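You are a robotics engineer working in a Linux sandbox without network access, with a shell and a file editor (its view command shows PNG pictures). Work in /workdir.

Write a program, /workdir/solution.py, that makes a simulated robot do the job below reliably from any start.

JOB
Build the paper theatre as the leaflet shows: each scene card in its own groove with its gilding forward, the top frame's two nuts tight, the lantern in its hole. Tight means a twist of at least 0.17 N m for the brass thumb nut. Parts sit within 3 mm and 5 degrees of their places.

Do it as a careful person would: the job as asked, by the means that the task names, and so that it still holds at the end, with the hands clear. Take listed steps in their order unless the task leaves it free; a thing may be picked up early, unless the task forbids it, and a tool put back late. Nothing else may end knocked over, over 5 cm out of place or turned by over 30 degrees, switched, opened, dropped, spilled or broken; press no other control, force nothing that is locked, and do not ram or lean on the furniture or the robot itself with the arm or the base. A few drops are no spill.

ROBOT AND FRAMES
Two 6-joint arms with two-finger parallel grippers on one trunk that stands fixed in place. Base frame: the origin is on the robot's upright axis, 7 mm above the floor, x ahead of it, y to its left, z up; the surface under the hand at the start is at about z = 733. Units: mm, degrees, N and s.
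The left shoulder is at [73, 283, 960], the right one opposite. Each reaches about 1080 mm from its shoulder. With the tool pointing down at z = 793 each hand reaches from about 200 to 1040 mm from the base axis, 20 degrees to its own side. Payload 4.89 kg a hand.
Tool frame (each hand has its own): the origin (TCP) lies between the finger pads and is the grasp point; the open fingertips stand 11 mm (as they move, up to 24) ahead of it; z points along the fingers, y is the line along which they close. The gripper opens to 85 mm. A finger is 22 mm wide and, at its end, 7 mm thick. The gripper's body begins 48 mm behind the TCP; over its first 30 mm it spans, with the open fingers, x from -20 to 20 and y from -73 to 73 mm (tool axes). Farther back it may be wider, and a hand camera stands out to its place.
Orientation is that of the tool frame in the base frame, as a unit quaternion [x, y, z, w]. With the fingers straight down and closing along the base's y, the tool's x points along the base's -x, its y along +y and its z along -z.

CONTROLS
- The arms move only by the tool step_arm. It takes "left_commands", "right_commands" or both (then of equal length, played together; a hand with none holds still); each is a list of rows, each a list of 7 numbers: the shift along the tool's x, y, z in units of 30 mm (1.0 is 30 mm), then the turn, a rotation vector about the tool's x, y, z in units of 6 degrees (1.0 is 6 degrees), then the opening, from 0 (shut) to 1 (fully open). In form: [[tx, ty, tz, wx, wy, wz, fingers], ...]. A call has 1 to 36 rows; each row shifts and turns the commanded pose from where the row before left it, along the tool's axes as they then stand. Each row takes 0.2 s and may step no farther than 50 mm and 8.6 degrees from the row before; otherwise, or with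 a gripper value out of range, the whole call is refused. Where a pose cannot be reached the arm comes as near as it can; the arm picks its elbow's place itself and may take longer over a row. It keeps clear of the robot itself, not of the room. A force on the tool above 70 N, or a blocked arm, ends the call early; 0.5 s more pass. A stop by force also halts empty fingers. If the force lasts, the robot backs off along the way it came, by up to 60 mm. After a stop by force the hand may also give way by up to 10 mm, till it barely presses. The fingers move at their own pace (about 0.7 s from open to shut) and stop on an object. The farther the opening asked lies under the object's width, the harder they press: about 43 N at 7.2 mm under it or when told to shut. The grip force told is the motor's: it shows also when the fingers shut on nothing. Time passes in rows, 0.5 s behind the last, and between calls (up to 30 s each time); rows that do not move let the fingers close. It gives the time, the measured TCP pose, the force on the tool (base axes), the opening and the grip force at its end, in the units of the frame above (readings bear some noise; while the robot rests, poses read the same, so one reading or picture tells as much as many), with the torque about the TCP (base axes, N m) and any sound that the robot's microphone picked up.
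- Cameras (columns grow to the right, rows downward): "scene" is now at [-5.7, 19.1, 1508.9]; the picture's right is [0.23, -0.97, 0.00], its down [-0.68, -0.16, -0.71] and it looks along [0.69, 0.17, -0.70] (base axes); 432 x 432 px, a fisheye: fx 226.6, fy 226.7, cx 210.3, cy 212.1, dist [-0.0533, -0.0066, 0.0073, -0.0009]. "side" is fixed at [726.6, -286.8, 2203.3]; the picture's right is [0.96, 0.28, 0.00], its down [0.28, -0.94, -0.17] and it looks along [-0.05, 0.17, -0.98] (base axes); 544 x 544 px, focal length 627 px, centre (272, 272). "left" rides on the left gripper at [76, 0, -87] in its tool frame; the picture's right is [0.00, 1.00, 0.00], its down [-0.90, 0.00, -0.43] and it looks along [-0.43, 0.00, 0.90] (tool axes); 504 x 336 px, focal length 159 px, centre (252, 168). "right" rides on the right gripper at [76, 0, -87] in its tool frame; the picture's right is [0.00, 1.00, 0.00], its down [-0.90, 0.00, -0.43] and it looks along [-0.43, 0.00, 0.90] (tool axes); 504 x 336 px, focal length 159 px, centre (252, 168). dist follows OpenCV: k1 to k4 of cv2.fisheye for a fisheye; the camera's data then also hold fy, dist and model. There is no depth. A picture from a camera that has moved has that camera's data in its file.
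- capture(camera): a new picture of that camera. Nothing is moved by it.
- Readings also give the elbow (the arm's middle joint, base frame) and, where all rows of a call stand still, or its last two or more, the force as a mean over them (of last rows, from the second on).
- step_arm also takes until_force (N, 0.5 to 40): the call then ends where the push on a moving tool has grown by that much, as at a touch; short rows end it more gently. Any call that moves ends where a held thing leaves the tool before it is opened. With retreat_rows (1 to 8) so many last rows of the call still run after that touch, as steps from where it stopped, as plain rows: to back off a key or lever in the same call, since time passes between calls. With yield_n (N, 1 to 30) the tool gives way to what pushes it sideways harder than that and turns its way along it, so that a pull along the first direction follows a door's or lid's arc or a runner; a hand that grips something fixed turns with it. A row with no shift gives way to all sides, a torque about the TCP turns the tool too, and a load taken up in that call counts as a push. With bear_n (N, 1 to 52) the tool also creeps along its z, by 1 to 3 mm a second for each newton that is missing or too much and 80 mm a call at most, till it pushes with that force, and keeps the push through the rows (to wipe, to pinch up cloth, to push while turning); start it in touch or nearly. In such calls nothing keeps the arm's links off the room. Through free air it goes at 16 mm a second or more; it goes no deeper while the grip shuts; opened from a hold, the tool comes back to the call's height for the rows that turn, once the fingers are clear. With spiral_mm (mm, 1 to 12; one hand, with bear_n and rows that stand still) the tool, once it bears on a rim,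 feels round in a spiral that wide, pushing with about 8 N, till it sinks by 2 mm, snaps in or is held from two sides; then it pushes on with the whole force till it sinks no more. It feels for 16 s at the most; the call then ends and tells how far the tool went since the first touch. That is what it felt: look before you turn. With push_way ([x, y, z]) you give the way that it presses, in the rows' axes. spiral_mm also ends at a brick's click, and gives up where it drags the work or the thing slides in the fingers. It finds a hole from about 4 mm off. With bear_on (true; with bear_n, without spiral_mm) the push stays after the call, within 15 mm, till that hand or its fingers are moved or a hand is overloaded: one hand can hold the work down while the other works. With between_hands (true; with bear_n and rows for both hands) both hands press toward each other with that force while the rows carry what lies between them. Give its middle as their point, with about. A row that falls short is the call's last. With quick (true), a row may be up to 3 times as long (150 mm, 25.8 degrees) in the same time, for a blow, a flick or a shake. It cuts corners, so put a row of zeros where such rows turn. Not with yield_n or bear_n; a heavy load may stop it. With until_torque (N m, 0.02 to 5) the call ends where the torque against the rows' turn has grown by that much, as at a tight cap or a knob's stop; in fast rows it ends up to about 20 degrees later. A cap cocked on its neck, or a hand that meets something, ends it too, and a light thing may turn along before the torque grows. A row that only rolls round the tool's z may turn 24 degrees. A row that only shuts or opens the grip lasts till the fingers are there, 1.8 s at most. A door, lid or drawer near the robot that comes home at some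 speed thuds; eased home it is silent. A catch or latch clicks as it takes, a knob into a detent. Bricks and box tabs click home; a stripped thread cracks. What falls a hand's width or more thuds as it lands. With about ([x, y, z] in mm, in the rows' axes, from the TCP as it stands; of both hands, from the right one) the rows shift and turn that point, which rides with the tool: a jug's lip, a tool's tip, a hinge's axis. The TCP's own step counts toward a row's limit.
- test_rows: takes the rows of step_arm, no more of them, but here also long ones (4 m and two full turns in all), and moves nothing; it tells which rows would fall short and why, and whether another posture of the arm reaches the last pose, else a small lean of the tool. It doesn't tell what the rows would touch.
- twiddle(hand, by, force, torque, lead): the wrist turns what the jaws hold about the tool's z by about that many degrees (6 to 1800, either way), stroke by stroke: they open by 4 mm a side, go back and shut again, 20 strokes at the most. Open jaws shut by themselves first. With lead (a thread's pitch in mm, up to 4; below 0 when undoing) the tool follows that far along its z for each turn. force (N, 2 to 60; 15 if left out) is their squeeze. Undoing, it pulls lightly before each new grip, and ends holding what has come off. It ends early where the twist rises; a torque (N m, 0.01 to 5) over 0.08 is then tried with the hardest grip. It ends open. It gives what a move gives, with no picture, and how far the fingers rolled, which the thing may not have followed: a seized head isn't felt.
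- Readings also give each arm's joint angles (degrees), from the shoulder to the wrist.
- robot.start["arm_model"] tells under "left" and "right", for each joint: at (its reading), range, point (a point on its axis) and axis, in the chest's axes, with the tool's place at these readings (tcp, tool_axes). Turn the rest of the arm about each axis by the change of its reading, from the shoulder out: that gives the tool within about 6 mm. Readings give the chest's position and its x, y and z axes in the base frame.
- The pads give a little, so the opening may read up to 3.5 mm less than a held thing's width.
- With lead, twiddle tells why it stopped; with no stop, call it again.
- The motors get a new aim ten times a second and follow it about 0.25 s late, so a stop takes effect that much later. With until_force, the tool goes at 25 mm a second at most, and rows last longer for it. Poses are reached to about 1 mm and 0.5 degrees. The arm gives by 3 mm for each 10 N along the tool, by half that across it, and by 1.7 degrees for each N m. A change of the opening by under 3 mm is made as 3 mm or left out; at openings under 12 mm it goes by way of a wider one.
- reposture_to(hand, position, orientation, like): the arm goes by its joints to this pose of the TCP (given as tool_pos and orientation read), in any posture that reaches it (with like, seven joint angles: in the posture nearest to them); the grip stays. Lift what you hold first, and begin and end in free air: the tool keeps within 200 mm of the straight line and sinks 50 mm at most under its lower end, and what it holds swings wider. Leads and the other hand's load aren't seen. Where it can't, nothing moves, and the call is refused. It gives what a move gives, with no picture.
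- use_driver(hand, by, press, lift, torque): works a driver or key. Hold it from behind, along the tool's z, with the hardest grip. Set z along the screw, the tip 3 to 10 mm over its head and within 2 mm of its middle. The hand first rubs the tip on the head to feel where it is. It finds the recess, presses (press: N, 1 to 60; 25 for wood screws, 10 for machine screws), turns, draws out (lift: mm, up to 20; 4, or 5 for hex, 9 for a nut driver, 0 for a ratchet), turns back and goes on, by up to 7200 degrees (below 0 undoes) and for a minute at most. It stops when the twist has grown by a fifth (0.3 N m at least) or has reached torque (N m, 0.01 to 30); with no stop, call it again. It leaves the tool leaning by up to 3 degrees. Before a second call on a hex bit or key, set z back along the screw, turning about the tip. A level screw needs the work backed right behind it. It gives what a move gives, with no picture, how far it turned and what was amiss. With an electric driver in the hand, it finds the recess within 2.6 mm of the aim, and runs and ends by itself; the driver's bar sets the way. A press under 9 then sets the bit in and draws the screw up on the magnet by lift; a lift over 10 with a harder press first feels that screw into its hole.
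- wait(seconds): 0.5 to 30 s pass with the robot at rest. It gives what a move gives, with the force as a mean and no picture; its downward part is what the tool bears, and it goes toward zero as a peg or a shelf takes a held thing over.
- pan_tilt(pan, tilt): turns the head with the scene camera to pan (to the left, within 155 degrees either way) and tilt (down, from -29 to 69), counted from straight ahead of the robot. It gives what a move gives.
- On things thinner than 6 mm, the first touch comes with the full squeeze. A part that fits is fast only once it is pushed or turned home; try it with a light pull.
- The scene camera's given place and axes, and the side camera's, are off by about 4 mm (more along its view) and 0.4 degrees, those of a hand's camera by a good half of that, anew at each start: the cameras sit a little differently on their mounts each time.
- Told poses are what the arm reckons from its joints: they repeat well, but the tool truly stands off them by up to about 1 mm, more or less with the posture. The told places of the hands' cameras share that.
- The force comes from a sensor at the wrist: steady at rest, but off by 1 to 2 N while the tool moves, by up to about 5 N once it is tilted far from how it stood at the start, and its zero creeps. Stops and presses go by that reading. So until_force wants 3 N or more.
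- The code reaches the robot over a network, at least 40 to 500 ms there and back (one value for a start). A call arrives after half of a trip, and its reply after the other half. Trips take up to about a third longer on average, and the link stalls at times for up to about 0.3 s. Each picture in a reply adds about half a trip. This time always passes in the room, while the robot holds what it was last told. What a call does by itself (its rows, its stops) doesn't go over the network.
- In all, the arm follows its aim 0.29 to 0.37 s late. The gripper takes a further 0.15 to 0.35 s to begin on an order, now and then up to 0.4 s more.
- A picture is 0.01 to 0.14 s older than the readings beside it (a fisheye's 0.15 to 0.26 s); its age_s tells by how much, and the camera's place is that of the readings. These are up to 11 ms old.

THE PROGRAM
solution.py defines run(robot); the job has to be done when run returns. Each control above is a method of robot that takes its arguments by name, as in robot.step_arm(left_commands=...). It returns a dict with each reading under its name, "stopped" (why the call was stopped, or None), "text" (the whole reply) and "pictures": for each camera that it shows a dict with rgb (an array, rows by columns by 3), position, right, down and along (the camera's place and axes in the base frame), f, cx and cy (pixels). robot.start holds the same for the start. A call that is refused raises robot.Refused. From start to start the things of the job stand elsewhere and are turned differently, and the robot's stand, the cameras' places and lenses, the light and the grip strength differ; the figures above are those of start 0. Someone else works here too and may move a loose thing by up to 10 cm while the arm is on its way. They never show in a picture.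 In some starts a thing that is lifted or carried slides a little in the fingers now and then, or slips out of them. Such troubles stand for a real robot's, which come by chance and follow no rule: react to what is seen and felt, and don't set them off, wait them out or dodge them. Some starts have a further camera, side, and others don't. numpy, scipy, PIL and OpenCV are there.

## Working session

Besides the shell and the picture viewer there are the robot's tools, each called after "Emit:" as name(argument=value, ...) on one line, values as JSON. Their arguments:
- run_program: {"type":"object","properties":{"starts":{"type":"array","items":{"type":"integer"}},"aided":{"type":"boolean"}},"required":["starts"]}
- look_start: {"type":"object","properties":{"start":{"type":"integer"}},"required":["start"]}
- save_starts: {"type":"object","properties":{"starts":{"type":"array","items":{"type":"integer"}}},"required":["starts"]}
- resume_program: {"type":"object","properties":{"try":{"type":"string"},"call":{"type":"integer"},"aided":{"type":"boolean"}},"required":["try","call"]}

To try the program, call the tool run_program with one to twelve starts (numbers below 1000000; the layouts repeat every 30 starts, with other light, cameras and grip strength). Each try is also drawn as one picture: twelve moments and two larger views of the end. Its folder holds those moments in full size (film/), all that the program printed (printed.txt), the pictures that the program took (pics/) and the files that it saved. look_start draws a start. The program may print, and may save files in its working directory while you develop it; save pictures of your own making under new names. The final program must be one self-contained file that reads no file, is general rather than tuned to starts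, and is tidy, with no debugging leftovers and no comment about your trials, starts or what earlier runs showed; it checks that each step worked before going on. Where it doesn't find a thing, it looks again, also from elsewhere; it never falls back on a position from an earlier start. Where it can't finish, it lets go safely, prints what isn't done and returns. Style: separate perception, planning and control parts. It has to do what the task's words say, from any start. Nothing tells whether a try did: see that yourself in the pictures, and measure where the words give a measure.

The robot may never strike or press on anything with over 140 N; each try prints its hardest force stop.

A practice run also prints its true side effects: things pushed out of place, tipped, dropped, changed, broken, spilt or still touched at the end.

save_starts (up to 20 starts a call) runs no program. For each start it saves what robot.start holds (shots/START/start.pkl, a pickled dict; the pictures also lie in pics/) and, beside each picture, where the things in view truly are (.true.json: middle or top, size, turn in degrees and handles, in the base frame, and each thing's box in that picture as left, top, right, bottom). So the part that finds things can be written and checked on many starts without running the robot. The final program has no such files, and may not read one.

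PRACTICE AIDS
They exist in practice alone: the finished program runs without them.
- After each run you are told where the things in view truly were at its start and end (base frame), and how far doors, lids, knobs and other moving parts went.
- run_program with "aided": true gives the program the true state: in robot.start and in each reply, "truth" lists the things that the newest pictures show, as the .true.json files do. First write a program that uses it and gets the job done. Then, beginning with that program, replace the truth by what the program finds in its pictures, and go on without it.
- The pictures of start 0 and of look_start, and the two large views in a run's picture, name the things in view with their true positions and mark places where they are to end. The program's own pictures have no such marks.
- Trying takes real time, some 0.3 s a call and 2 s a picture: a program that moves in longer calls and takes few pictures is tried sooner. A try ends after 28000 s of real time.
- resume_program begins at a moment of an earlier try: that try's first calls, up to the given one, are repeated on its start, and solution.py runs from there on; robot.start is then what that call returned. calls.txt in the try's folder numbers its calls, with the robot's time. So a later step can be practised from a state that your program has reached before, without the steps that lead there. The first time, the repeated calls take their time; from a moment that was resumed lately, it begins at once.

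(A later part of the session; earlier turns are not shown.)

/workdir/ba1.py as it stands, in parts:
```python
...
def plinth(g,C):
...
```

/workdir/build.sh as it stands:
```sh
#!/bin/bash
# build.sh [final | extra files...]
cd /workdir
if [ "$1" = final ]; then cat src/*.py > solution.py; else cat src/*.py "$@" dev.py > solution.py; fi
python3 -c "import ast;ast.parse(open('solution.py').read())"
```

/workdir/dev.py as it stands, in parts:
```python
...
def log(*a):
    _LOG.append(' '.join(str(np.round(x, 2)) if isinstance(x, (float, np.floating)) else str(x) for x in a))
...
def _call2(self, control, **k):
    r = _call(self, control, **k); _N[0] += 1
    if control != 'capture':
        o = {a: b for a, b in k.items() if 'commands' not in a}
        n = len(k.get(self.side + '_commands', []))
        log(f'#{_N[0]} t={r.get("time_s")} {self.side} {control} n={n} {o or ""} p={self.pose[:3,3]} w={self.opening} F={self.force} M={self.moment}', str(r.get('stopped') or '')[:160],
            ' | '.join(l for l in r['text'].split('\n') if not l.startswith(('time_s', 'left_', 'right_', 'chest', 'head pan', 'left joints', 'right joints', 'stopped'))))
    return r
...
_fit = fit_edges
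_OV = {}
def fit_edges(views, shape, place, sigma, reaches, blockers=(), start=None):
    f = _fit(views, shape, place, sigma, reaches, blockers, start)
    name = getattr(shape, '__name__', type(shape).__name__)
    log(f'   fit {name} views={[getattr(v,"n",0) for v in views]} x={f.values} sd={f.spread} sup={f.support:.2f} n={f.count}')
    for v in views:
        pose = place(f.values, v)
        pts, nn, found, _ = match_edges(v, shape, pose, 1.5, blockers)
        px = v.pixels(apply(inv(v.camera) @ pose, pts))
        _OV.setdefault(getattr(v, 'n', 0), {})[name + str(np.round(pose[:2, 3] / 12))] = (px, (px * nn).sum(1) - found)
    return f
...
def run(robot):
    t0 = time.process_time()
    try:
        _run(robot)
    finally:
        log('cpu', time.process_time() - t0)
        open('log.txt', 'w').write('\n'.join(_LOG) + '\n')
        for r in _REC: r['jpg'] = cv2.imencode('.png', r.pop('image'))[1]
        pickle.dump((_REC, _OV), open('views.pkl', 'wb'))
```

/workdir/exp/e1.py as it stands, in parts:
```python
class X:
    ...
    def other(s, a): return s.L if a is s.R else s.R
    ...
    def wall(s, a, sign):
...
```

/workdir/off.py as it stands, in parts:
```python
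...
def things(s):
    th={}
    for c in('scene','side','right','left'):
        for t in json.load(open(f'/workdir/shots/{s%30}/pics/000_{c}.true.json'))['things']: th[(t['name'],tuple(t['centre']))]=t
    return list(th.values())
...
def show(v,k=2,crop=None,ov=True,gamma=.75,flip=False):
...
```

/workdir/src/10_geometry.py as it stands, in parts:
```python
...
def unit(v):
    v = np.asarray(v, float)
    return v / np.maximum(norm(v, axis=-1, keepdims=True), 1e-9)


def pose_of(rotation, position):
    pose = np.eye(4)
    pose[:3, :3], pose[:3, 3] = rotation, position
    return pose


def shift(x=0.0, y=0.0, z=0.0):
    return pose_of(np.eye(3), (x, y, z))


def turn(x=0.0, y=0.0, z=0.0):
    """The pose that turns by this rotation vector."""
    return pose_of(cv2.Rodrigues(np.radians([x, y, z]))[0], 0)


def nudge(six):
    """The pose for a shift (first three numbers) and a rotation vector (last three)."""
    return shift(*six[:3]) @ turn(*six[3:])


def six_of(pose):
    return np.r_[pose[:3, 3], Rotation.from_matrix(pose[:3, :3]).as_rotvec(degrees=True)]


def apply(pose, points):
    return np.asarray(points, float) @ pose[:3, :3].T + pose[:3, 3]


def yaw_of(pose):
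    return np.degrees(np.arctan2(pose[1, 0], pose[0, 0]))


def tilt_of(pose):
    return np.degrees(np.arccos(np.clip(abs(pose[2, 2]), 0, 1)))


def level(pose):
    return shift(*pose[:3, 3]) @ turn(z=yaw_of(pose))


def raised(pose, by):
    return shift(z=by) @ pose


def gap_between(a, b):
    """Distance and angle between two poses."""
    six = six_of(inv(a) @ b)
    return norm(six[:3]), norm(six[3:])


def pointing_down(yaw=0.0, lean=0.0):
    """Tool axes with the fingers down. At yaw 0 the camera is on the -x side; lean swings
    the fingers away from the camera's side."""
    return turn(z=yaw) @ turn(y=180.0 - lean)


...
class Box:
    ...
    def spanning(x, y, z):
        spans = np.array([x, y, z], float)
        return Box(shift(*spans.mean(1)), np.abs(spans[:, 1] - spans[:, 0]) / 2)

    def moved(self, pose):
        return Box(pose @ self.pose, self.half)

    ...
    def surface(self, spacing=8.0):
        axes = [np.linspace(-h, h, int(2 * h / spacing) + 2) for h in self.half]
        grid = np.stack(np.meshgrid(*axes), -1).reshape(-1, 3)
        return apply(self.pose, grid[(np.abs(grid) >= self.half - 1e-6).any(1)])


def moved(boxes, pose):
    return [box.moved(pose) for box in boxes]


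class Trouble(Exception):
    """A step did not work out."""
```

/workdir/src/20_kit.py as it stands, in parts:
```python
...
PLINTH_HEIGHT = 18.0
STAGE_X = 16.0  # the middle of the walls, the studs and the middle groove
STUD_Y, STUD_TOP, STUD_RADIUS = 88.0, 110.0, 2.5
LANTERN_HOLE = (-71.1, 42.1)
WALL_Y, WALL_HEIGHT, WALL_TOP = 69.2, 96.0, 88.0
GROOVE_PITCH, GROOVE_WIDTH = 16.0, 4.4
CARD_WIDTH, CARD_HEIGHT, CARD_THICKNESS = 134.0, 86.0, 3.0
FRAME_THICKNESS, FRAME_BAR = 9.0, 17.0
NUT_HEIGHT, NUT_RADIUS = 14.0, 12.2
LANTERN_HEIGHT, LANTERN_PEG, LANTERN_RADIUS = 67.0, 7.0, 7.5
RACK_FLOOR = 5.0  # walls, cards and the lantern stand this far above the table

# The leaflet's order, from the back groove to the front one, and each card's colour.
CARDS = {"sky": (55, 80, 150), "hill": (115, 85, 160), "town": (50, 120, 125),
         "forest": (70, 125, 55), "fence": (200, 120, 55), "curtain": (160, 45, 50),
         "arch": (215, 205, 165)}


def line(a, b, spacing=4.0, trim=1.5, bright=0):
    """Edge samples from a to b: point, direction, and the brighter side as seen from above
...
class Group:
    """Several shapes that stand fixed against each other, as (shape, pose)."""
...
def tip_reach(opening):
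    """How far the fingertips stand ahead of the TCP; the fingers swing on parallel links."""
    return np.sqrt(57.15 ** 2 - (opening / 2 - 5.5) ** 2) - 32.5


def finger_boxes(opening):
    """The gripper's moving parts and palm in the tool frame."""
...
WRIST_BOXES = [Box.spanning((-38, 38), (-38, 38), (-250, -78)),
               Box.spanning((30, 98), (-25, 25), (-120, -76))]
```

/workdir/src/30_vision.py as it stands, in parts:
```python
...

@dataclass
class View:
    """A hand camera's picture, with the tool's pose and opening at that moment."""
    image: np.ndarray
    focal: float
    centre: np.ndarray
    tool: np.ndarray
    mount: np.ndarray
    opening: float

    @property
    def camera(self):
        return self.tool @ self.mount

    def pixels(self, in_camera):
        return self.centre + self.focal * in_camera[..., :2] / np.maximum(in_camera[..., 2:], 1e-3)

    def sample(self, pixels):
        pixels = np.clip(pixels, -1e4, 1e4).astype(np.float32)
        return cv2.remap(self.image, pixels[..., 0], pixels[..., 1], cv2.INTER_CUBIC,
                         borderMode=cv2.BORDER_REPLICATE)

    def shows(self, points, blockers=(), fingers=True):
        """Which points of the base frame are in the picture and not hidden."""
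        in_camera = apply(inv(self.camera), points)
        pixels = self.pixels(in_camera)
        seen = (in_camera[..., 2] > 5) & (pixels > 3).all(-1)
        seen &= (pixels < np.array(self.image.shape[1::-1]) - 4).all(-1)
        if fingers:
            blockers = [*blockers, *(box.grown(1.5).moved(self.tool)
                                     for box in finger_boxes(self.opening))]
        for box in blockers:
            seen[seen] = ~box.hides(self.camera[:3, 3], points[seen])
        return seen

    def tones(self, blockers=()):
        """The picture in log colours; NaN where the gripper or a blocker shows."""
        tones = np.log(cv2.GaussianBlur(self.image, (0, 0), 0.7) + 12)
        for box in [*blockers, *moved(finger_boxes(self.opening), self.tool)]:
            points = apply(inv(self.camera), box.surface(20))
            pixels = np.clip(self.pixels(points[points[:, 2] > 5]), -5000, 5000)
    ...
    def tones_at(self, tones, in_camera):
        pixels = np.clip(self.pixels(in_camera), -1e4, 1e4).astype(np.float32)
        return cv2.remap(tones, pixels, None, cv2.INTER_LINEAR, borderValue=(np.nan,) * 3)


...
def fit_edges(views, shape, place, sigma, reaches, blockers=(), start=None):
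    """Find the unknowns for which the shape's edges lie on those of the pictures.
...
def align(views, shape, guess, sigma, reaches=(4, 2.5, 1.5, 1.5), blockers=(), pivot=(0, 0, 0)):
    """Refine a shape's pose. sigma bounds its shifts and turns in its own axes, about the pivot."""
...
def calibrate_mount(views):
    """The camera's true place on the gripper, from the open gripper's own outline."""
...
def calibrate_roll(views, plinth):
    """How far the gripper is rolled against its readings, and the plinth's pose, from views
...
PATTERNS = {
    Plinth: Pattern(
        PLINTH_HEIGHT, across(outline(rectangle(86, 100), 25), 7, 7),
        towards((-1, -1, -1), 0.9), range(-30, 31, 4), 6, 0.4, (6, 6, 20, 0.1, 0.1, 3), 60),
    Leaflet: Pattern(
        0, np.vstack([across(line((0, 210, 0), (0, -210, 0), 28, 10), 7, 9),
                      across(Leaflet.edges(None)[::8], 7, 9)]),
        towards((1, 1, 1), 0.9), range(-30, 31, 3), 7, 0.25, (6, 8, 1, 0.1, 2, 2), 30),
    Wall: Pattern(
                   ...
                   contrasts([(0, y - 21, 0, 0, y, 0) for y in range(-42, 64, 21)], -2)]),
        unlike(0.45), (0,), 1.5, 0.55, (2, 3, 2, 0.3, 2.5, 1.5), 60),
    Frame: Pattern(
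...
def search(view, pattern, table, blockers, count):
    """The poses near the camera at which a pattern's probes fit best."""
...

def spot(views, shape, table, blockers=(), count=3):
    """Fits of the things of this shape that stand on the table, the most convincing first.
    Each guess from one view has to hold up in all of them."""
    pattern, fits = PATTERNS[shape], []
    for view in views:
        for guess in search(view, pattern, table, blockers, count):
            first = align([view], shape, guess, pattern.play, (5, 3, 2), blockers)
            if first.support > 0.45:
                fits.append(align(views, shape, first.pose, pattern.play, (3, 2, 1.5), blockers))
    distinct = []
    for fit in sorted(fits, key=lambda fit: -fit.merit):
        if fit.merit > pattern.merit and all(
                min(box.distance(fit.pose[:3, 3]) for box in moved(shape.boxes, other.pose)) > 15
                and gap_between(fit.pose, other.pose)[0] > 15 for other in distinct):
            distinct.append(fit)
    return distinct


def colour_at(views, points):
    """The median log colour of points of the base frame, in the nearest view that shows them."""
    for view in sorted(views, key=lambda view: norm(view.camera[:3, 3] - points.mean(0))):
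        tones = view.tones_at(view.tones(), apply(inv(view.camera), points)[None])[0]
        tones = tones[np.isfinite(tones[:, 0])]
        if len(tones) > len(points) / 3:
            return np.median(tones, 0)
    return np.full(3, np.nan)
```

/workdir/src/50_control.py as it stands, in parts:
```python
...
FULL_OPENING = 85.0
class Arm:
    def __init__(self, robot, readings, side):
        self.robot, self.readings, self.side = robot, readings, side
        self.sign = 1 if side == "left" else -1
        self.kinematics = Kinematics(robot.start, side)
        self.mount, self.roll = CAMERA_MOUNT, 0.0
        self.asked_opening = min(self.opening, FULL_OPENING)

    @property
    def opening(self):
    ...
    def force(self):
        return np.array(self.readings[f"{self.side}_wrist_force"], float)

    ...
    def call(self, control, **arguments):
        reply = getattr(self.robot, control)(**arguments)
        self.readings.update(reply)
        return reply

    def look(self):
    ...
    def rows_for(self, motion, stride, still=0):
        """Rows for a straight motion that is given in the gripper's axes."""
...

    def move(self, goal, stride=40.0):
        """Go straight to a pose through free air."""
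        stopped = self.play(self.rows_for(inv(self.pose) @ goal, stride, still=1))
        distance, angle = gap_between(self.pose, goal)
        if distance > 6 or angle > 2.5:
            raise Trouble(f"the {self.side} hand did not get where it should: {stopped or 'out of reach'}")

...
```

View /workdir/tmp/a.png

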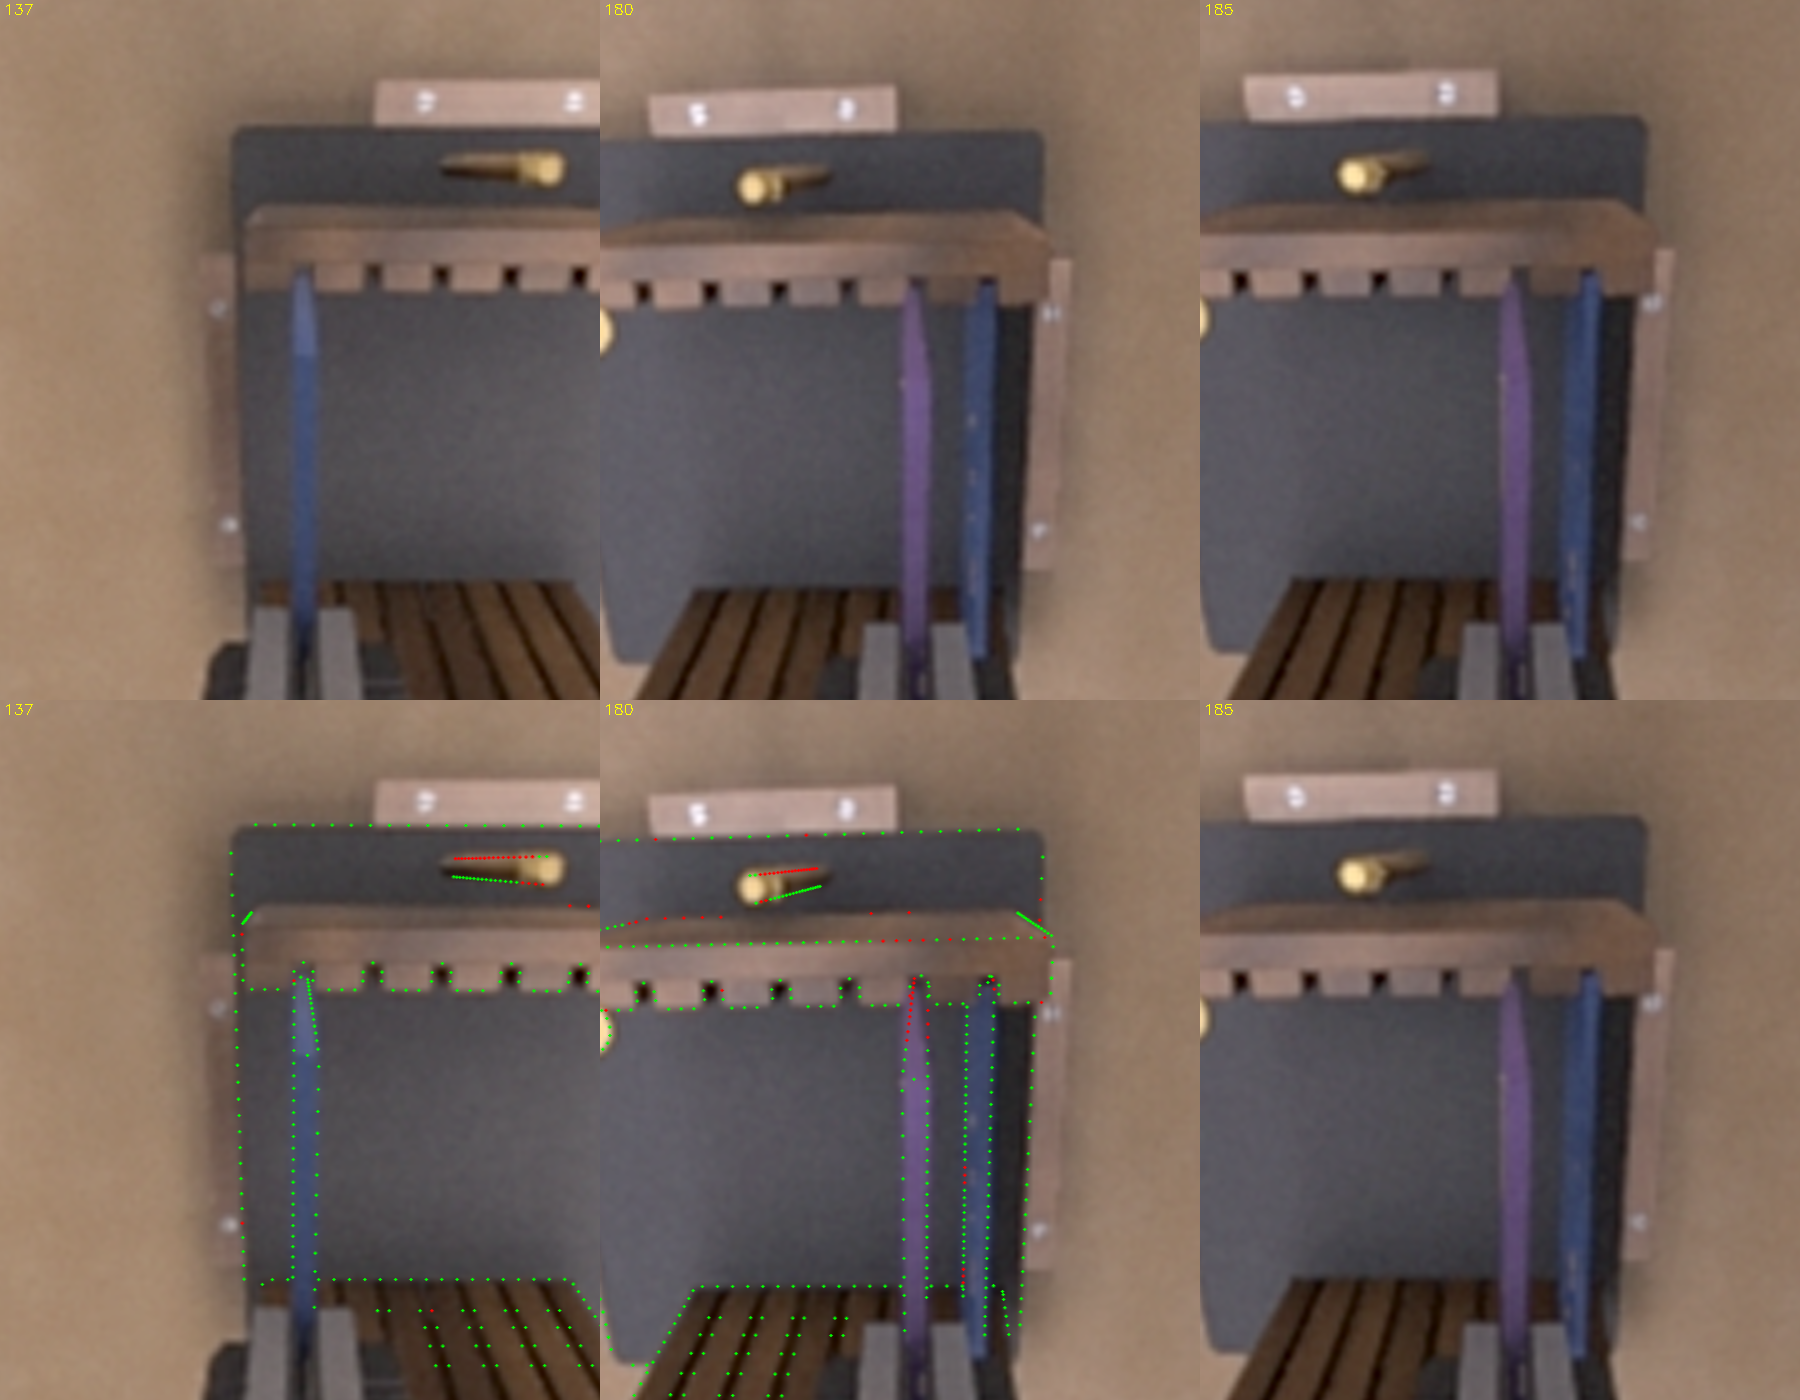

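```bash
cd /workdir && python3 - <<'EOF'
p='src/20_kit.py'; s=open(p).read()
s=s.replace('''# The leaflet's order, from the back groove to the front one, and each card's colour.
CARDS = {"sky": (55, 80, 150), "hill": (115, 85, 160), "town": (50, 120, 125),
         "forest": (70, 125, 55), "fence": (200, 120, 55), "curtain": (160, 45, 50),
         "arch": (215, 205, 165)}
''','''# The leaflet's order, from the back groove to the front one. Each card's colour is given
# as the logarithm of its red, green and blue against those of the plinth.
CARDS = {"sky": (0.09, 0.32, 0.69), "hill": (0.59, 0.38, 0.77), "town": (-0.1, 0.45, 0.4),
         "forest": (0.32, 0.58, 0.11), "fence": (0.91, 0.5, 0.0), "curtain": (0.81, 0.02, 0.01),
         "arch": (1.16, 1.12, 0.96)}
''')
open(p,'w').write(s)

p='src/30_vision.py'; s=open(p).read()
s=s[:s.index('def colour_at')]
s=s.replace('''    pattern, fits = PATTERNS[shape], []
    for view in views:
        for guess in search(view, pattern, table, blockers, count):
            first = align([view], shape, guess, pattern.play, (5, 3, 2), blockers)
            if first.support > 0.45:
                fits.append(align(views, shape, first.pose, pattern.play, (3, 2, 1.5), blockers))
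''','''    pattern, fits = PATTERNS[shape], []
    hiding = [*blockers, *rack_cover(shape, table)]
    for view in views:
        for guess in search(view, pattern, table, blockers, count):
            first = align([view], shape, guess, pattern.play, (5, 3, 2), hiding)
            if first.support > 0.45:
                fits.append(align(views, shape, first.pose, pattern.play, (3, 2, 1.5), hiding))
''')
s=s.replace('''def spot(views''','''def rack_cover(shape, table):
    """Walls and cards stand in racks, which hide their feet."""
    cover = Box.spanning((-2000, 2000), (-2000, 2000), (0, RACK_HEIGHT)).moved(table)
    return [cover] if shape in (Wall, Card) else []


def spot(views''')
s=s.replace("(2, 3, 2, 0.3, 2.5, 1.5), 60)","(2, 3, 2, 0.3, 2.5, 1.5), 30)").replace("(6, 8, 1, 0.1, 2, 2), 30)","(6, 8, 1, 0.1, 2, 2), 20)")
s+='''def colour_at(views, points):
    """The median log colour of some points of the base frame."""
    tones = np.vstack([view.tones_at(view.tones(), apply(inv(view.camera), points)[None])[0]
                       for view in views])
    tones = tones[np.isfinite(tones[:, 0])]
    return np.median(tones, 0) if len(tones) else np.zeros(3)


def name_of_card(views, pose, grey):
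    """The scene whose colour the card at this pose has, or None."""
    colour = colour_at(views, apply(pose, line((0, -60, 0), (0, 60, 0), 6)[:, :3])) - grey
    misses = np.array(list(CARDS.values())) - colour
    lightness = misses.mean(1, keepdims=True)
    distances = norm(np.c_[misses - lightness, 0.5 * lightness], axis=1)
    return list(CARDS)[distances.argmin()] if distances.min() < 0.3 else None


# ======================================================================================
# Perception: what is where
# ======================================================================================

SHAPES = {**dict.fromkeys(CARDS, Card), "wall": Wall, "leaflet": Leaflet, "frame": Frame,
          "lantern": Lantern, "nut": Nut}


@dataclass(eq=False)
class Thing:
    kind: str
    pose: np.ndarray
    merit: float = 0.0

    @property
    def shape(self):
        return SHAPES[self.kind]

    @property
    def boxes(self):
        return moved(self.shape.boxes, self.pose)


@dataclass
class Scene:
    plinth: np.ndarray
    grey: np.ndarray = None  # the plinth's log colour
    loose: list = field(default_factory=list)  # things where they were last seen
    built: list = field(default_factory=list)  # parts in the theatre, in the plinth's frame
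    racks: list = field(default_factory=list)  # boxes

    @property
    def table(self):
        return raised(self.plinth, -PLINTH_HEIGHT)

    @property
    def theatre(self):
        return Group([(Plinth, np.eye(4)), *((part.shape, part.pose) for part in self.built)])

    def known(self, kind):
        return [thing for thing in self.loose if thing.kind == kind]

    def boxes(self, but=()):
        """The boxes of the theatre and of the loose things."""
        return moved(self.theatre.boxes, self.plinth) + [
            box for thing in self.loose if thing not in but for box in thing.boxes]

    def note(self, views, shape):
        """Add the things of this shape that the views show."""
        blockers = self.boxes(but=[thing for thing in self.loose if thing.shape is shape])
        kinds = [kind for kind in SHAPES if SHAPES[kind] is shape]
        for fit in spot(views, shape, self.table, blockers, 7 if shape is Card else 3):
            kind = name_of_card(views, fit.pose, self.grey) if shape is Card else kinds[0]
            if kind is None:
                continue
            rivals = sorted([*self.known(kind), Thing(kind, fit.pose, fit.merit)],
                            key=lambda thing: -thing.merit)
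            room = (2 if shape in (Wall, Nut) else 1) - sum(part.kind == kind for part in self.built)
            kept = []
            for thing in rivals:
                if all(gap_between(thing.pose, other.pose)[0] > 15 for other in kept):
                    kept.append(thing)
            self.loose = [thing for thing in self.loose if thing.kind != kind] + kept[:room]

    def confirm(self, view, thing):
        """Refine a loose thing's pose from close by; False if it is not there."""
        blockers = self.boxes(but=[thing]) + rack_cover(thing.shape, self.table)
        play = np.minimum(PATTERNS[thing.shape].play, (3, 3, 0.7, 1, 1, 2))
        fit = align([view], thing.shape, thing.pose, play, blockers=blockers)
        if fit.support < 0.65 or fit.count < 15:
            return False
        thing.pose = fit.pose
        return True

    def update_plinth(self, view, blockers=()):
        fit = align([view], self.theatre, self.plinth, (2, 2, 2, 0.05, 0.05, 0.5), (3, 2, 1.5, 1.5),
                    [*blockers, *(box for thing in self.loose for box in thing.boxes)])
        if fit.support < 0.55:
            raise Trouble("the theatre does not look as it should")
        self.plinth = level(fit.pose)

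    def inspect(self, view, kind, seat):
        """A part's pose on the plinth, if the view shows it at or near its seat; else None."""
        shape = SHAPES[kind]
        self.update_plinth(view, moved(shape.boxes, self.plinth @ seat))
        blockers = moved(self.theatre.solid, self.plinth)
        for lift in (0, 6, 12):
            fit = align([view], shape, raised(self.plinth @ seat, lift), (1, 1, 3, 0.5, 0.5, 0.7),
                        (3, 2, 1.5, 1.5), blockers)
            if fit.support > 0.65 and fit.count > 15:
                return inv(self.plinth) @ fit.pose
        return None


def measure_in_hand(view, shape, held):
    """A held part's pose in the tool frame, or None. Between the pads it can only slide and
    turn in their plane."""
    def place(values, _=None):
        return view.tool @ shift(z=15) @ nudge(values) @ shift(z=-15) @ held

    fit = fit_edges([view], shape, place, (2.5, 0.25, 2, 0.3, 1.5, 0.3), (4, 2.5, 1.5, 1.5))
    return inv(view.tool) @ place(fit.values) if fit.support > 0.6 else None
'''
open(p,'w').write(s)
p='src/20_kit.py'; s=open(p).read()
s=s.replace("RACK_FLOOR = 5.0 ","RACK_HEIGHT = 20.0\nRACK_FLOOR = 5.0 ")
open(p,'w').write(s)

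p='src/40_planning.py'; s=open(p).read()
s=s.rstrip()+'''


@dataclass
class Grip:
    """How a shape is held."""
    width: float  # of the part between the pads
    opening: float  # of the fingers as they come
    release: float  # of the fingers as they leave
    depth: float  # of the fingertips below the part's top
    places: list  # (x, y, yaw of the tool) in the part's frame
    leans: tuple

    def poses(self):
        """The tool's poses in the part's frame, each with its lean."""
        for (x, y, yaw), lean in itertools.product(self.places, self.leans):
            corner = 11 * np.sin(np.radians(abs(lean)))
            tips = shift(x, y, corner - self.depth) @ pointing_down(yaw, lean)
            yield tips @ shift(z=-tip_reach(self.width)), lean


GRIPS = {
    Wall: Grip(14, 34, 24, 20, [(0, 28, -90), (0, -28, 90)], (0, 10, 20)),
    Card: Grip(3, 22, 12.5, 9, [(0, 15, -90), (0, -15, 90)], (0, 8)),
    Frame: Grip(FRAME_BAR, 37, 27, 7.5, [(x, 0, yaw) for x in (57.5, -57.5) for yaw in (90, -90)],
                (0, 8, 16, -8, -16)),
    Nut: Grip(2 * NUT_RADIUS, 42, 34, 10, [(0, 0, yaw) for yaw in range(-180, 180, 15)], (0, 10, 20)),
    Lantern: Grip(2 * LANTERN_RADIUS, 35, 27, 20, [(0, 0, yaw) for yaw in range(-180, 180, 30)],
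                  (0, 10, 20)),
}


def heading(tool):
    """The yaw of a tool that points down; 0 has the camera on the robot's side."""
    return np.degrees(np.arctan2(-tool[0, 1], tool[1, 1]))


def hand_points(opening):
    return np.vstack([box.surface(7) for box in finger_boxes(opening) + WRIST_BOXES])


def clearance(points, pose, obstacles):
    points = apply(pose, points)
    return min((box.distance(points).min() for box in obstacles), default=np.inf)


def cruising(tool, plinth, hang):
    """The same pose, high enough to take what hangs below the tool over the studs."""
    return raised(tool, max(0, plinth[2, 3] + STUD_TOP + 12 + hang - tool[2, 3]))


def hang_of(shape, held):
    return max(25, max(apply(held, box.surface(1000))[:, 2].max() for box in shape.boxes))


@dataclass
class Plan:
    arm: object
    grasp: np.ndarray  # the tool in the part's frame
    seat: np.ndarray  # the part's goal in the plinth's frame
    merit: float


def plan_transfer(arms, scene, thing, seats, upright=False):
    """The hand, grasp and seat that leave the most room to reach and to pass things by,
    or None. With upright, the tool must not lean."""
    grip, best = GRIPS[thing.shape], None
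    obstacles = scene.boxes(but=[thing]) + scene.racks
    coming, leaving = hand_points(grip.opening), hand_points(grip.release)
    for grasp, lean in grip.poses():
        pick = level(thing.pose) @ grasp
        if abs(heading(pick)) > 135 or (upright and lean):
            continue
        hang, room = hang_of(thing.shape, inv(grasp)), clearance(coming, pick, obstacles)
        for seat in seats(grasp) if room > 2 else ():
            put = scene.plinth @ seat @ grasp
            merit = min(room, 12) / 6 - abs(lean) / 10 - (abs(heading(pick)) + abs(heading(put))) / 360
            if abs(heading(put)) > 135 or (best and merit + 1.5 < best.merit):
                continue
            if clearance(leaving, put, [box for box in obstacles]) < -1.5:
                continue
            for arm in arms:
                poses = pick, put, cruising(pick, scene.plinth, hang), cruising(put, scene.plinth, hang)
                slack = min(arm.kinematics.slack(pose) for pose in poses)
                if slack > 6 and (best is None or merit + min(slack, 45) / 30 > best.merit):
                    best = Plan(arm, grasp, seat, merit + min(slack, 45) / 30)
    return best


def within_reach(arm, pose):
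    """The pose, drawn toward the arm's shoulder as far as needed."""
    for _ in range(40):
        if arm.kinematics.slack(pose) > 10:
            break
        pose = shift(*15 * unit((arm.kinematics.points[0] - pose[:3, 3]) * (1, 1, 0))) @ pose
    return pose


def blend(a, b, share):
    """A pose between two that point down, never turning through the back."""
    yaw = heading(a) + share * (heading(b) - heading(a))
    rest_a, rest_b = (turn(z=-heading(pose))[:3, :3] @ pose[:3, :3] for pose in (a, b))
    lean = nudge(share * six_of(pose_of(rest_a.T @ rest_b, 0)))
    place = a[:3, 3] + share * (b[:3, 3] - a[:3, 3])
    return shift(*place) @ turn(z=yaw) @ pose_of(rest_a, 0) @ lean


def route(scene, start, goal, load):
    """Poses from start to goal that go over the theatre and keep off the leaflet.
    load holds the boxes of what the hand carries, in the tool frame."""
    points = np.vstack([hand_points(40)[::6], *(box.surface(15) for box in load)])
    hang = max(25, points[:, 2].max())
    up, over = cruising(start, scene.plinth, hang), cruising(goal, scene.plinth, hang)
    leaflet = [box for thing in scene.known("leaflet") for box in thing.boxes]
    for back in range(0, 241, 40):
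        way = shift(*-back * scene.plinth[:3, 0])
        stops = [up, way @ up, way @ blend(up, over, 0.5), way @ over, over]
        passed = [blend(a, b, share) for a, b in zip(stops, stops[1:]) for share in (0.25, 0.5, 0.75, 1)]
        ends = min(clearance(points, pose, leaflet) for pose in (up, over))
        if min(clearance(points, pose, leaflet) for pose in passed) > min(20, ends - 1):
            break
    return [*stops, goal]


'''
open(p,'w').write(s)

p='src/50_control.py'; s=open(p).read()
a=s.index('    def move(self'); 
s=s[:a]+'''    def move(self, *stops, stride=40.0):
        """Go through free air, straight from one pose to the next."""
        rows, here = [], self.pose
        for stop in stops:
            if max(gap_between(here, stop)) > 0.5:
                rows, here = rows + self.rows_for(inv(here) @ stop, stride, still=1), stop
        stopped = self.play(rows)
        distance, angle = gap_between(self.pose, stops[-1])
        if distance > 6 or angle > 2.5:
            raise Trouble(f"the {self.side} hand did not get where it should: {stopped or 'out of reach'}")

    def settle(self, goal):
        """Take out the error that the readings still show. The arm ignores very small steps,
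        so each correction comes with a hop."""
        for _ in range(6):
            miss = goal[:3, 3] - self.pose[:3, 3]
            if norm(miss[:2]) < 0.25 and abs(miss[2]) < 0.7 and gap_between(self.pose, goal)[1] < 0.15:
                return
            self.move(raised(goal, 3), goal, stride=15)

    def lower(self, height, force, stride=1.0):
        """Go slowly down to a height of the TCP; True if a touch ended it."""
        motion = shift(*self.pose[2, :3] * (height - self.pose[2, 3]))
        return bool(self.play(self.rows_for(motion, stride), until_force=force))

    def bear(self, force, **options):
        """Push straight down with a steady force."""
        way = (turn(z=self.roll)[:3, :3] @ -self.pose[2, :3]).tolist()
        self.play(self.rows_for(np.eye(4), 1.0, still=4), bear_n=force, push_way=way, **options)

    def grip(self, opening):
        """Drive the fingers to an opening and wait till they rest."""
        self.asked_opening = float(np.clip(opening, 0, FULL_OPENING))
        self.play(self.rows_for(np.eye(4), 1.0, still=4))

    def rest(self, seconds=0.5):
        self.call("wait", seconds=seconds)


'''
s=s.replace('''        self.asked_opening = min(self.opening, FULL_OPENING)
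''','''        self.asked_opening = min(self.opening, FULL_OPENING)
        self.load = []  # the boxes of what the hand carries, in the tool frame
''')
open(p,'w').write(s)
EOF
cat > src/60_job.py <<'EOF'
# ======================================================================================
# The job
# ======================================================================================

LOOKOUTS = [(x, y) for x in (-60, 130) for y in (0, 240, -240, 460, -460)]


class Job:
    def __init__(self, robot):
        readings = dict(robot.start)
        self.arms = [Arm(robot, readings, side) for side in ("right", "left")]
        self.scene = None

    # ---- getting about ----

    def park(self, arm):
        spot_aside = shift(430, arm.sign * 520, self.scene.plinth[2, 3] + 300) @ pointing_down()
        if gap_between(arm.pose, spot_aside)[0] > 20:
            arm.move(*route(self.scene, arm.pose, spot_aside, arm.load))

    def travel(self, arm, goal):
        """Take one hand to a pose, with the other out of its way."""
        self.park(next(other for other in self.arms if other is not arm))
        arm.move(*route(self.scene, arm.pose, goal, arm.load))

    def look_from(self, arm, x, y, z, lean=0.0):
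        """A picture with the TCP as near to this place over the plinth as the arm reaches."""
        self.travel(arm, within_reach(arm, self.scene.plinth @ shift(x, y, z) @ pointing_down(0, lean)))
        return arm.look()

    # ---- finding things ----

    def find_plinth(self):
        table = shift(z=735)
        for lookout in (None, (650, -60), (500, 200), (500, -300)):
            for arm in self.arms:
                home = arm.pose
                if lookout:
                    arm.move(shift(*lookout, 1080) @ pointing_down())
                view = arm.look()
                arm.mount = view.mount = calibrate_mount([view])
                arm.move(home)
                for fit in spot([view], Plinth, table):
                    return level(fit.pose)
        raise Trouble("the plinth was not found")

    def survey(self):
        for arm in self.arms:
            arm.grip(FULL_OPENING)
        scene = self.scene = Scene(self.find_plinth())
        for arm in self.arms:
            views = [self.look_from(arm, x, arm.sign * y, z)
                     for x, y, z in ((20, 60, 190), (-20, 235, 155), (50, 235, 150))]
            arm.mount = calibrate_mount(views)
            for view in views:
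                view.mount = arm.mount
            arm.roll, plinth = calibrate_roll(views, scene.plinth)
            for view in views:
                view.tool = view.tool @ turn(z=arm.roll)
            scene.plinth = level(plinth)
            scene.grey = colour_at(views, apply(plinth, line((-40, 0, 0), (60, 0, 0), 8)[:, :3]))
            for shape in (Card, Wall):
                scene.note(views, shape)
            if not scene.known("leaflet"):
                scene.note([self.look_from(arm, 0, arm.sign * 40, 190, 25)], Leaflet)
            for shape in (Frame, Lantern, Nut):
                scene.note(views, shape)
        scene.racks = [Box.spanning((-24, 24), (-68, 68), (-PATTERNS[thing.shape].height, RACK_HEIGHT - PATTERNS[thing.shape].height))
                       .moved(level(thing.pose)) for thing in scene.loose if thing.shape in (Card, Wall)]

    def locate(self, kind, near):
        """The loose thing of a kind that is nearest to a place; looks round if none is known."""
        x, y = apply(inv(self.scene.plinth), near)[:2]
        for x, y in [(x - 20, y), *sorted(LOOKOUTS, key=lambda place: norm(np.subtract(place, (x, y))))]:
            if self.scene.known(kind):
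                break
            place = self.scene.plinth @ shift(x, y, 190) @ pointing_down()
            arm = min(self.arms, key=lambda arm: norm(arm.kinematics.points[0] - place[:3, 3]))
            arm.grip(FULL_OPENING)
            views = [self.look_from(arm, x, y, 190), self.look_from(arm, x + 40, y + 30, 160)]
            self.scene.note(views, SHAPES[kind])
        if not self.scene.known(kind):
            raise Trouble(f"the {kind} was not found")
        return min(self.scene.known(kind), key=lambda thing: norm(thing.pose[:3, 3] - near))

    # ---- picking up ----

    def pick(self, thing, plan):
        """Take a loose thing; returns its pose in the tool frame, or None if that failed."""
        arm, grip = plan.arm, GRIPS[thing.shape]
        arm.grip(grip.opening)
        self.travel(arm, raised(level(thing.pose) @ plan.grasp, 45))
        there = self.scene.confirm(arm.look(), thing)
        self.scene.loose.remove(thing)
        if not there:
            return None
        goal = level(thing.pose) @ plan.grasp
        arm.move(raised(goal, grip.depth + 8))
        arm.settle(raised(goal, grip.depth + 8))
        if arm.lower(goal[2, 3], 5, 2.5) and arm.pose[2, 3] > goal[2, 3] + 2:
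            arm.move(raised(goal, 45))
            return None
        arm.grip(0)
        if not self.holds(arm, thing.shape):
            arm.grip(grip.opening)
            arm.move(raised(goal, 45))
            return None
        off = six_of(inv(arm.pose) @ goal)
        held = shift(off[0], 0, off[2]) @ inv(plan.grasp)
        arm.load = moved(thing.shape.boxes, held)
        arm.move(raised(arm.pose, 30), stride=6)
        return held

    @staticmethod
    def holds(arm, shape):
        return abs(arm.opening - GRIPS[shape].width) < 1.8

    # ---- putting in ----

    def line_up(self, arm, kind, held, seat, entry, aside):
        """Bring a held part exactly over its seat, just above where it enters."""
        shape, scene = SHAPES[kind], self.scene
        hang = hang_of(shape, held)
        self.travel(arm, cruising(scene.plinth @ shift(*aside) @ seat @ inv(held), scene.plinth, hang))
        view = arm.look()
        if not self.holds(arm, shape):
            raise Slipped
        measured = measure_in_hand(view, shape, held)
        held = held if measured is None else measured
        scene.update_plinth(view, moved(shape.boxes, view.tool @ held))
        goal = raised(scene.plinth @ seat @ inv(held), entry + 10)
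        arm.move(cruising(goal, scene.plinth, hang), goal, stride=15)
        view = arm.look()
        scene.update_plinth(view, moved(shape.boxes, view.tool @ held))
        return held, scene.plinth @ seat @ inv(held)

    def insert(self, arm, kind, held, seat, entry, aside):
        for dx, dy in ((0, 0), (0, 0), (0.7, 0), (-0.7, 0), (0, 0.9), (0, -0.9)):
            held, goal = self.line_up(arm, kind, held, seat, entry, aside)
            goal = shift(*self.scene.plinth[:3, :3] @ (dx, dy, 0)) @ goal
            height = goal[2, 3]
            arm.settle(raised(goal, entry + 4))
            if entry > 15:
                if arm.lower(height + entry - 6, 4):
                    arm.bear(5)
                if arm.pose[2, 3] > height + entry - 4.5:
                    log('blocked at entry', arm.pose[2, 3] - height - entry); arm.look()
                    continue
                arm.lower(height + 4, 6, 4.0)
            arm.lower(height - 3, 4)
            arm.bear(5)
            log('above seat', arm.pose[2, 3] - height)
            if arm.pose[2, 3] < height + (12 if entry > 15 else 3.5):
                return
            arm.look()
        raise Trouble(f"the {kind} does not go in")

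    def let_go(self, arm, shape):
        arm.grip(GRIPS[shape].release)
        arm.load = []
        arm.move(raised(arm.pose, 30), stride=8)

    def fit(self, kind, seats, entry, aside):
        """Fetch a part and put it in its seat."""
        near = apply(self.scene.plinth, seats(np.eye(4))[0][:3, 3])
        for _ in range(6):
            thing = self.locate(kind, near)
            near = thing.pose[:3, 3]
            plan = plan_transfer(self.arms, self.scene, thing, seats)
            if plan is None:
                raise Trouble(f"the {kind} cannot be reached")
            log('PLAN', kind, plan.arm.side, six_of(plan.grasp)[:3], heading(thing.pose @ plan.grasp), tilt_of(plan.grasp), plan.merit)
            held = self.pick(thing, plan)
            if held is None:
                continue
            try:
                self.insert(plan.arm, kind, held, plan.seat, entry, aside(plan))
            except Slipped:
                plan.arm.load = []
                continue
            self.let_go(plan.arm, thing.shape)
            x, y = plan.seat[:2, 3]
            pose = self.scene.inspect(self.look_from(plan.arm, x + 30, y * 0.6, 160), kind, plan.seat)
            if pose is None:
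                raise Trouble(f"the {kind} is not in its place")
            log('SEATED', kind, six_of(inv(plan.seat) @ pose))
            self.scene.built.append(Thing(kind, shift(*pose[:2, 3], plan.seat[2, 3]) @ turn(z=yaw_of(pose))))
            return
        raise Trouble(f"the {kind} could not be fetched")

    def fit_wall(self, side):
        seat = shift(STAGE_X, side * WALL_Y, WALL_TOP) @ turn(z=90 * side)
        self.fit("wall", lambda grasp: [seat], WALL_HEIGHT - WALL_TOP, lambda plan: (0, -25 * side, 0))

    def fit_card(self, name):
        x = GROOVE_PITCH * (3 - list(CARDS).index(name))
        walls = [part.pose for part in self.scene.built if part.shape is Wall]
        right, left = sorted((apply(wall, (-1, -x * np.sign(wall[1, 3]), 0)) for wall in walls), key=lambda end: end[1])
        yaw = np.degrees(np.arctan2(right[0] - left[0], left[1] - right[1]))
        seat = shift(*(left + right)[:2] / 2, CARD_HEIGHT) @ turn(z=yaw)
        self.fit(name, lambda grasp: [seat], WALL_TOP, lambda plan: (0, -25 * np.sign(plan.grasp[1, 0]), 0))

    def fit_frame(self):
        seats = [shift(STAGE_X, 0, WALL_TOP + FRAME_THICKNESS) @ turn(z=yaw) for yaw in (0, 180)]
        self.fit("frame", lambda grasp: seats, STUD_TOP - WALL_TOP, lambda plan: (0, 0, 0))

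    def fit_lantern(self):
        seat = shift(*LANTERN_HOLE, LANTERN_HEIGHT - LANTERN_PEG)
        self.fit("lantern", lambda grasp: [seat], LANTERN_PEG, lambda plan: (0, -25, 0))


class Slipped(Trouble):
    """What the hand carried has left it."""


def run(robot):
    job = Job(robot)
    job.survey()
    for t in job.scene.loose: log('KNOWN', t.kind, six_of(inv(job.scene.plinth) @ t.pose), t.merit)
    for side in (1, -1):
        job.fit_wall(side)
    for name in CARDS:
        job.fit_card(name)
    job.fit_frame()
    job.fit_lantern()
EOF
python3 - <<'EOF'
p='/workdir/dev.py'; s=open(p).read()
s=s.replace("""    log(f'   fit {name}""","""    if not _Q[0]: log(f'   fit {name}""").replace("    for v in views:\n        pose = place","    for v in ([] if _Q[0] else views):\n        pose = place")
s=s.replace("_OV = {}\n","""_OV = {}; _Q = [0]
_spot = spot
def spot(views, shape, *a, **k):
    _Q[0] = 1
    try: F = _spot(views, shape, *a, **k)
    finally: _Q[0] = 0
    log('   spot', shape.__name__, [v.n for v in views], *[f'{f.pose[:2,3]} {f.merit:.0f};' for f in F]); return F
""")
s=s.replace("str(r.get('stopped') or '')[:160]","str(r.get('stopped') or '').replace('the force on the tool changed by as much as was asked','TOUCH').split('; the commanded')[0][:200]")
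s=s.replace("    finally:\n        log('cpu'","    except Exception as e:\n        import traceback; log(traceback.format_exc()); print('FAILED', repr(e))\n    finally:\n        log('cpu'")
open(p,'w').write(s)
EOF
./build.sh
```

```text
(no output)
```

Emit:
run_program(starts=[0], aided=true)

```text
start 0: the program ran to its end; ended at 802 s after 429 calls; force stops 0; side effects: pt lamp is still touched; picture: runs/011_start0/film.png
truly, at the start (base frame, mm): grooved wall middle [695.0, 148.0, 786.0], turned -175.0 degrees; grooved wall middle [693.0, -324.0, 786.0], turned -175.0 degrees; sky scene card middle [644.0, -328.0, 781.0], turned -85.0 degrees; hill scene card middle [607.0, 140.0, 781.0], turned -85.0 degrees; town scene card middle [527.0, 134.0, 781.0], turned -85.0 degrees; forest scene card middle [605.0, -331.0, 781.0], turned -85.0 degrees; fence scene card middle [646.0, 144.0, 781.0], turned -85.0 degrees; curtain scene card middle [566.0, -334.0, 781.0], turned -85.0 degrees; arch scene card middle [566.0, 137.0, 781.0], turned -85.0 degrees; top frame middle [816.0, -374.0, 738.0], turned -96.0 degrees; toy street lantern middle [645.0, -448.0, 772.0], turned -85.0 degrees; brass thumb nut middle [752.0, 199.0, 740.0], turned 108.0 degrees; brass thumb nut middle [654.0, 334.0, 740.0], turned 66.0 degrees; theatre plinth middle [676.0, -90.0, 797.0], turned -85.0 degrees; leaflet middle [1010.0, -59.0, 866.0], turned -82.0 degrees
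truly, at the end (base frame, mm): grooved wall middle [687.0, -19.0, 791.0], turned -85.0 degrees; grooved wall middle [698.0, -158.0, 791.0], turned 95.0 degrees; sky scene card middle [740.0, -86.0, 794.0], turned -85.0 degrees; hill scene card middle [724.0, -85.0, 794.0], turned -86.0 degrees; town scene card middle [708.0, -88.0, 794.0], turned -85.0 degrees; forest scene card middle [692.0, -89.0, 794.0], turned -85.0 degrees; fence scene card middle [677.0, -91.0, 794.0], turned -85.0 degrees; curtain scene card middle [661.0, -92.0, 794.0], turned -85.0 degrees; arch scene card middle [645.0, -94.0, 794.0], turned -85.0 degrees; top frame middle [693.0, -88.0, 844.0], turned 95.0 degrees; toy street lantern middle [602.0, -52.0, 785.0], turned -90.0 degrees; brass thumb nut middle [752.0, 199.0, 740.0], turned 108.0 degrees; brass thumb nut middle [654.0, 334.0, 740.0], turned 66.0 degrees; theatre plinth middle [676.0, -90.0, 797.0], turned -85.0 degrees; leaflet middle [1010.0, -59.0, 866.0], turned -82.0 degrees
FAILED Trouble('the lantern does not go in')
```

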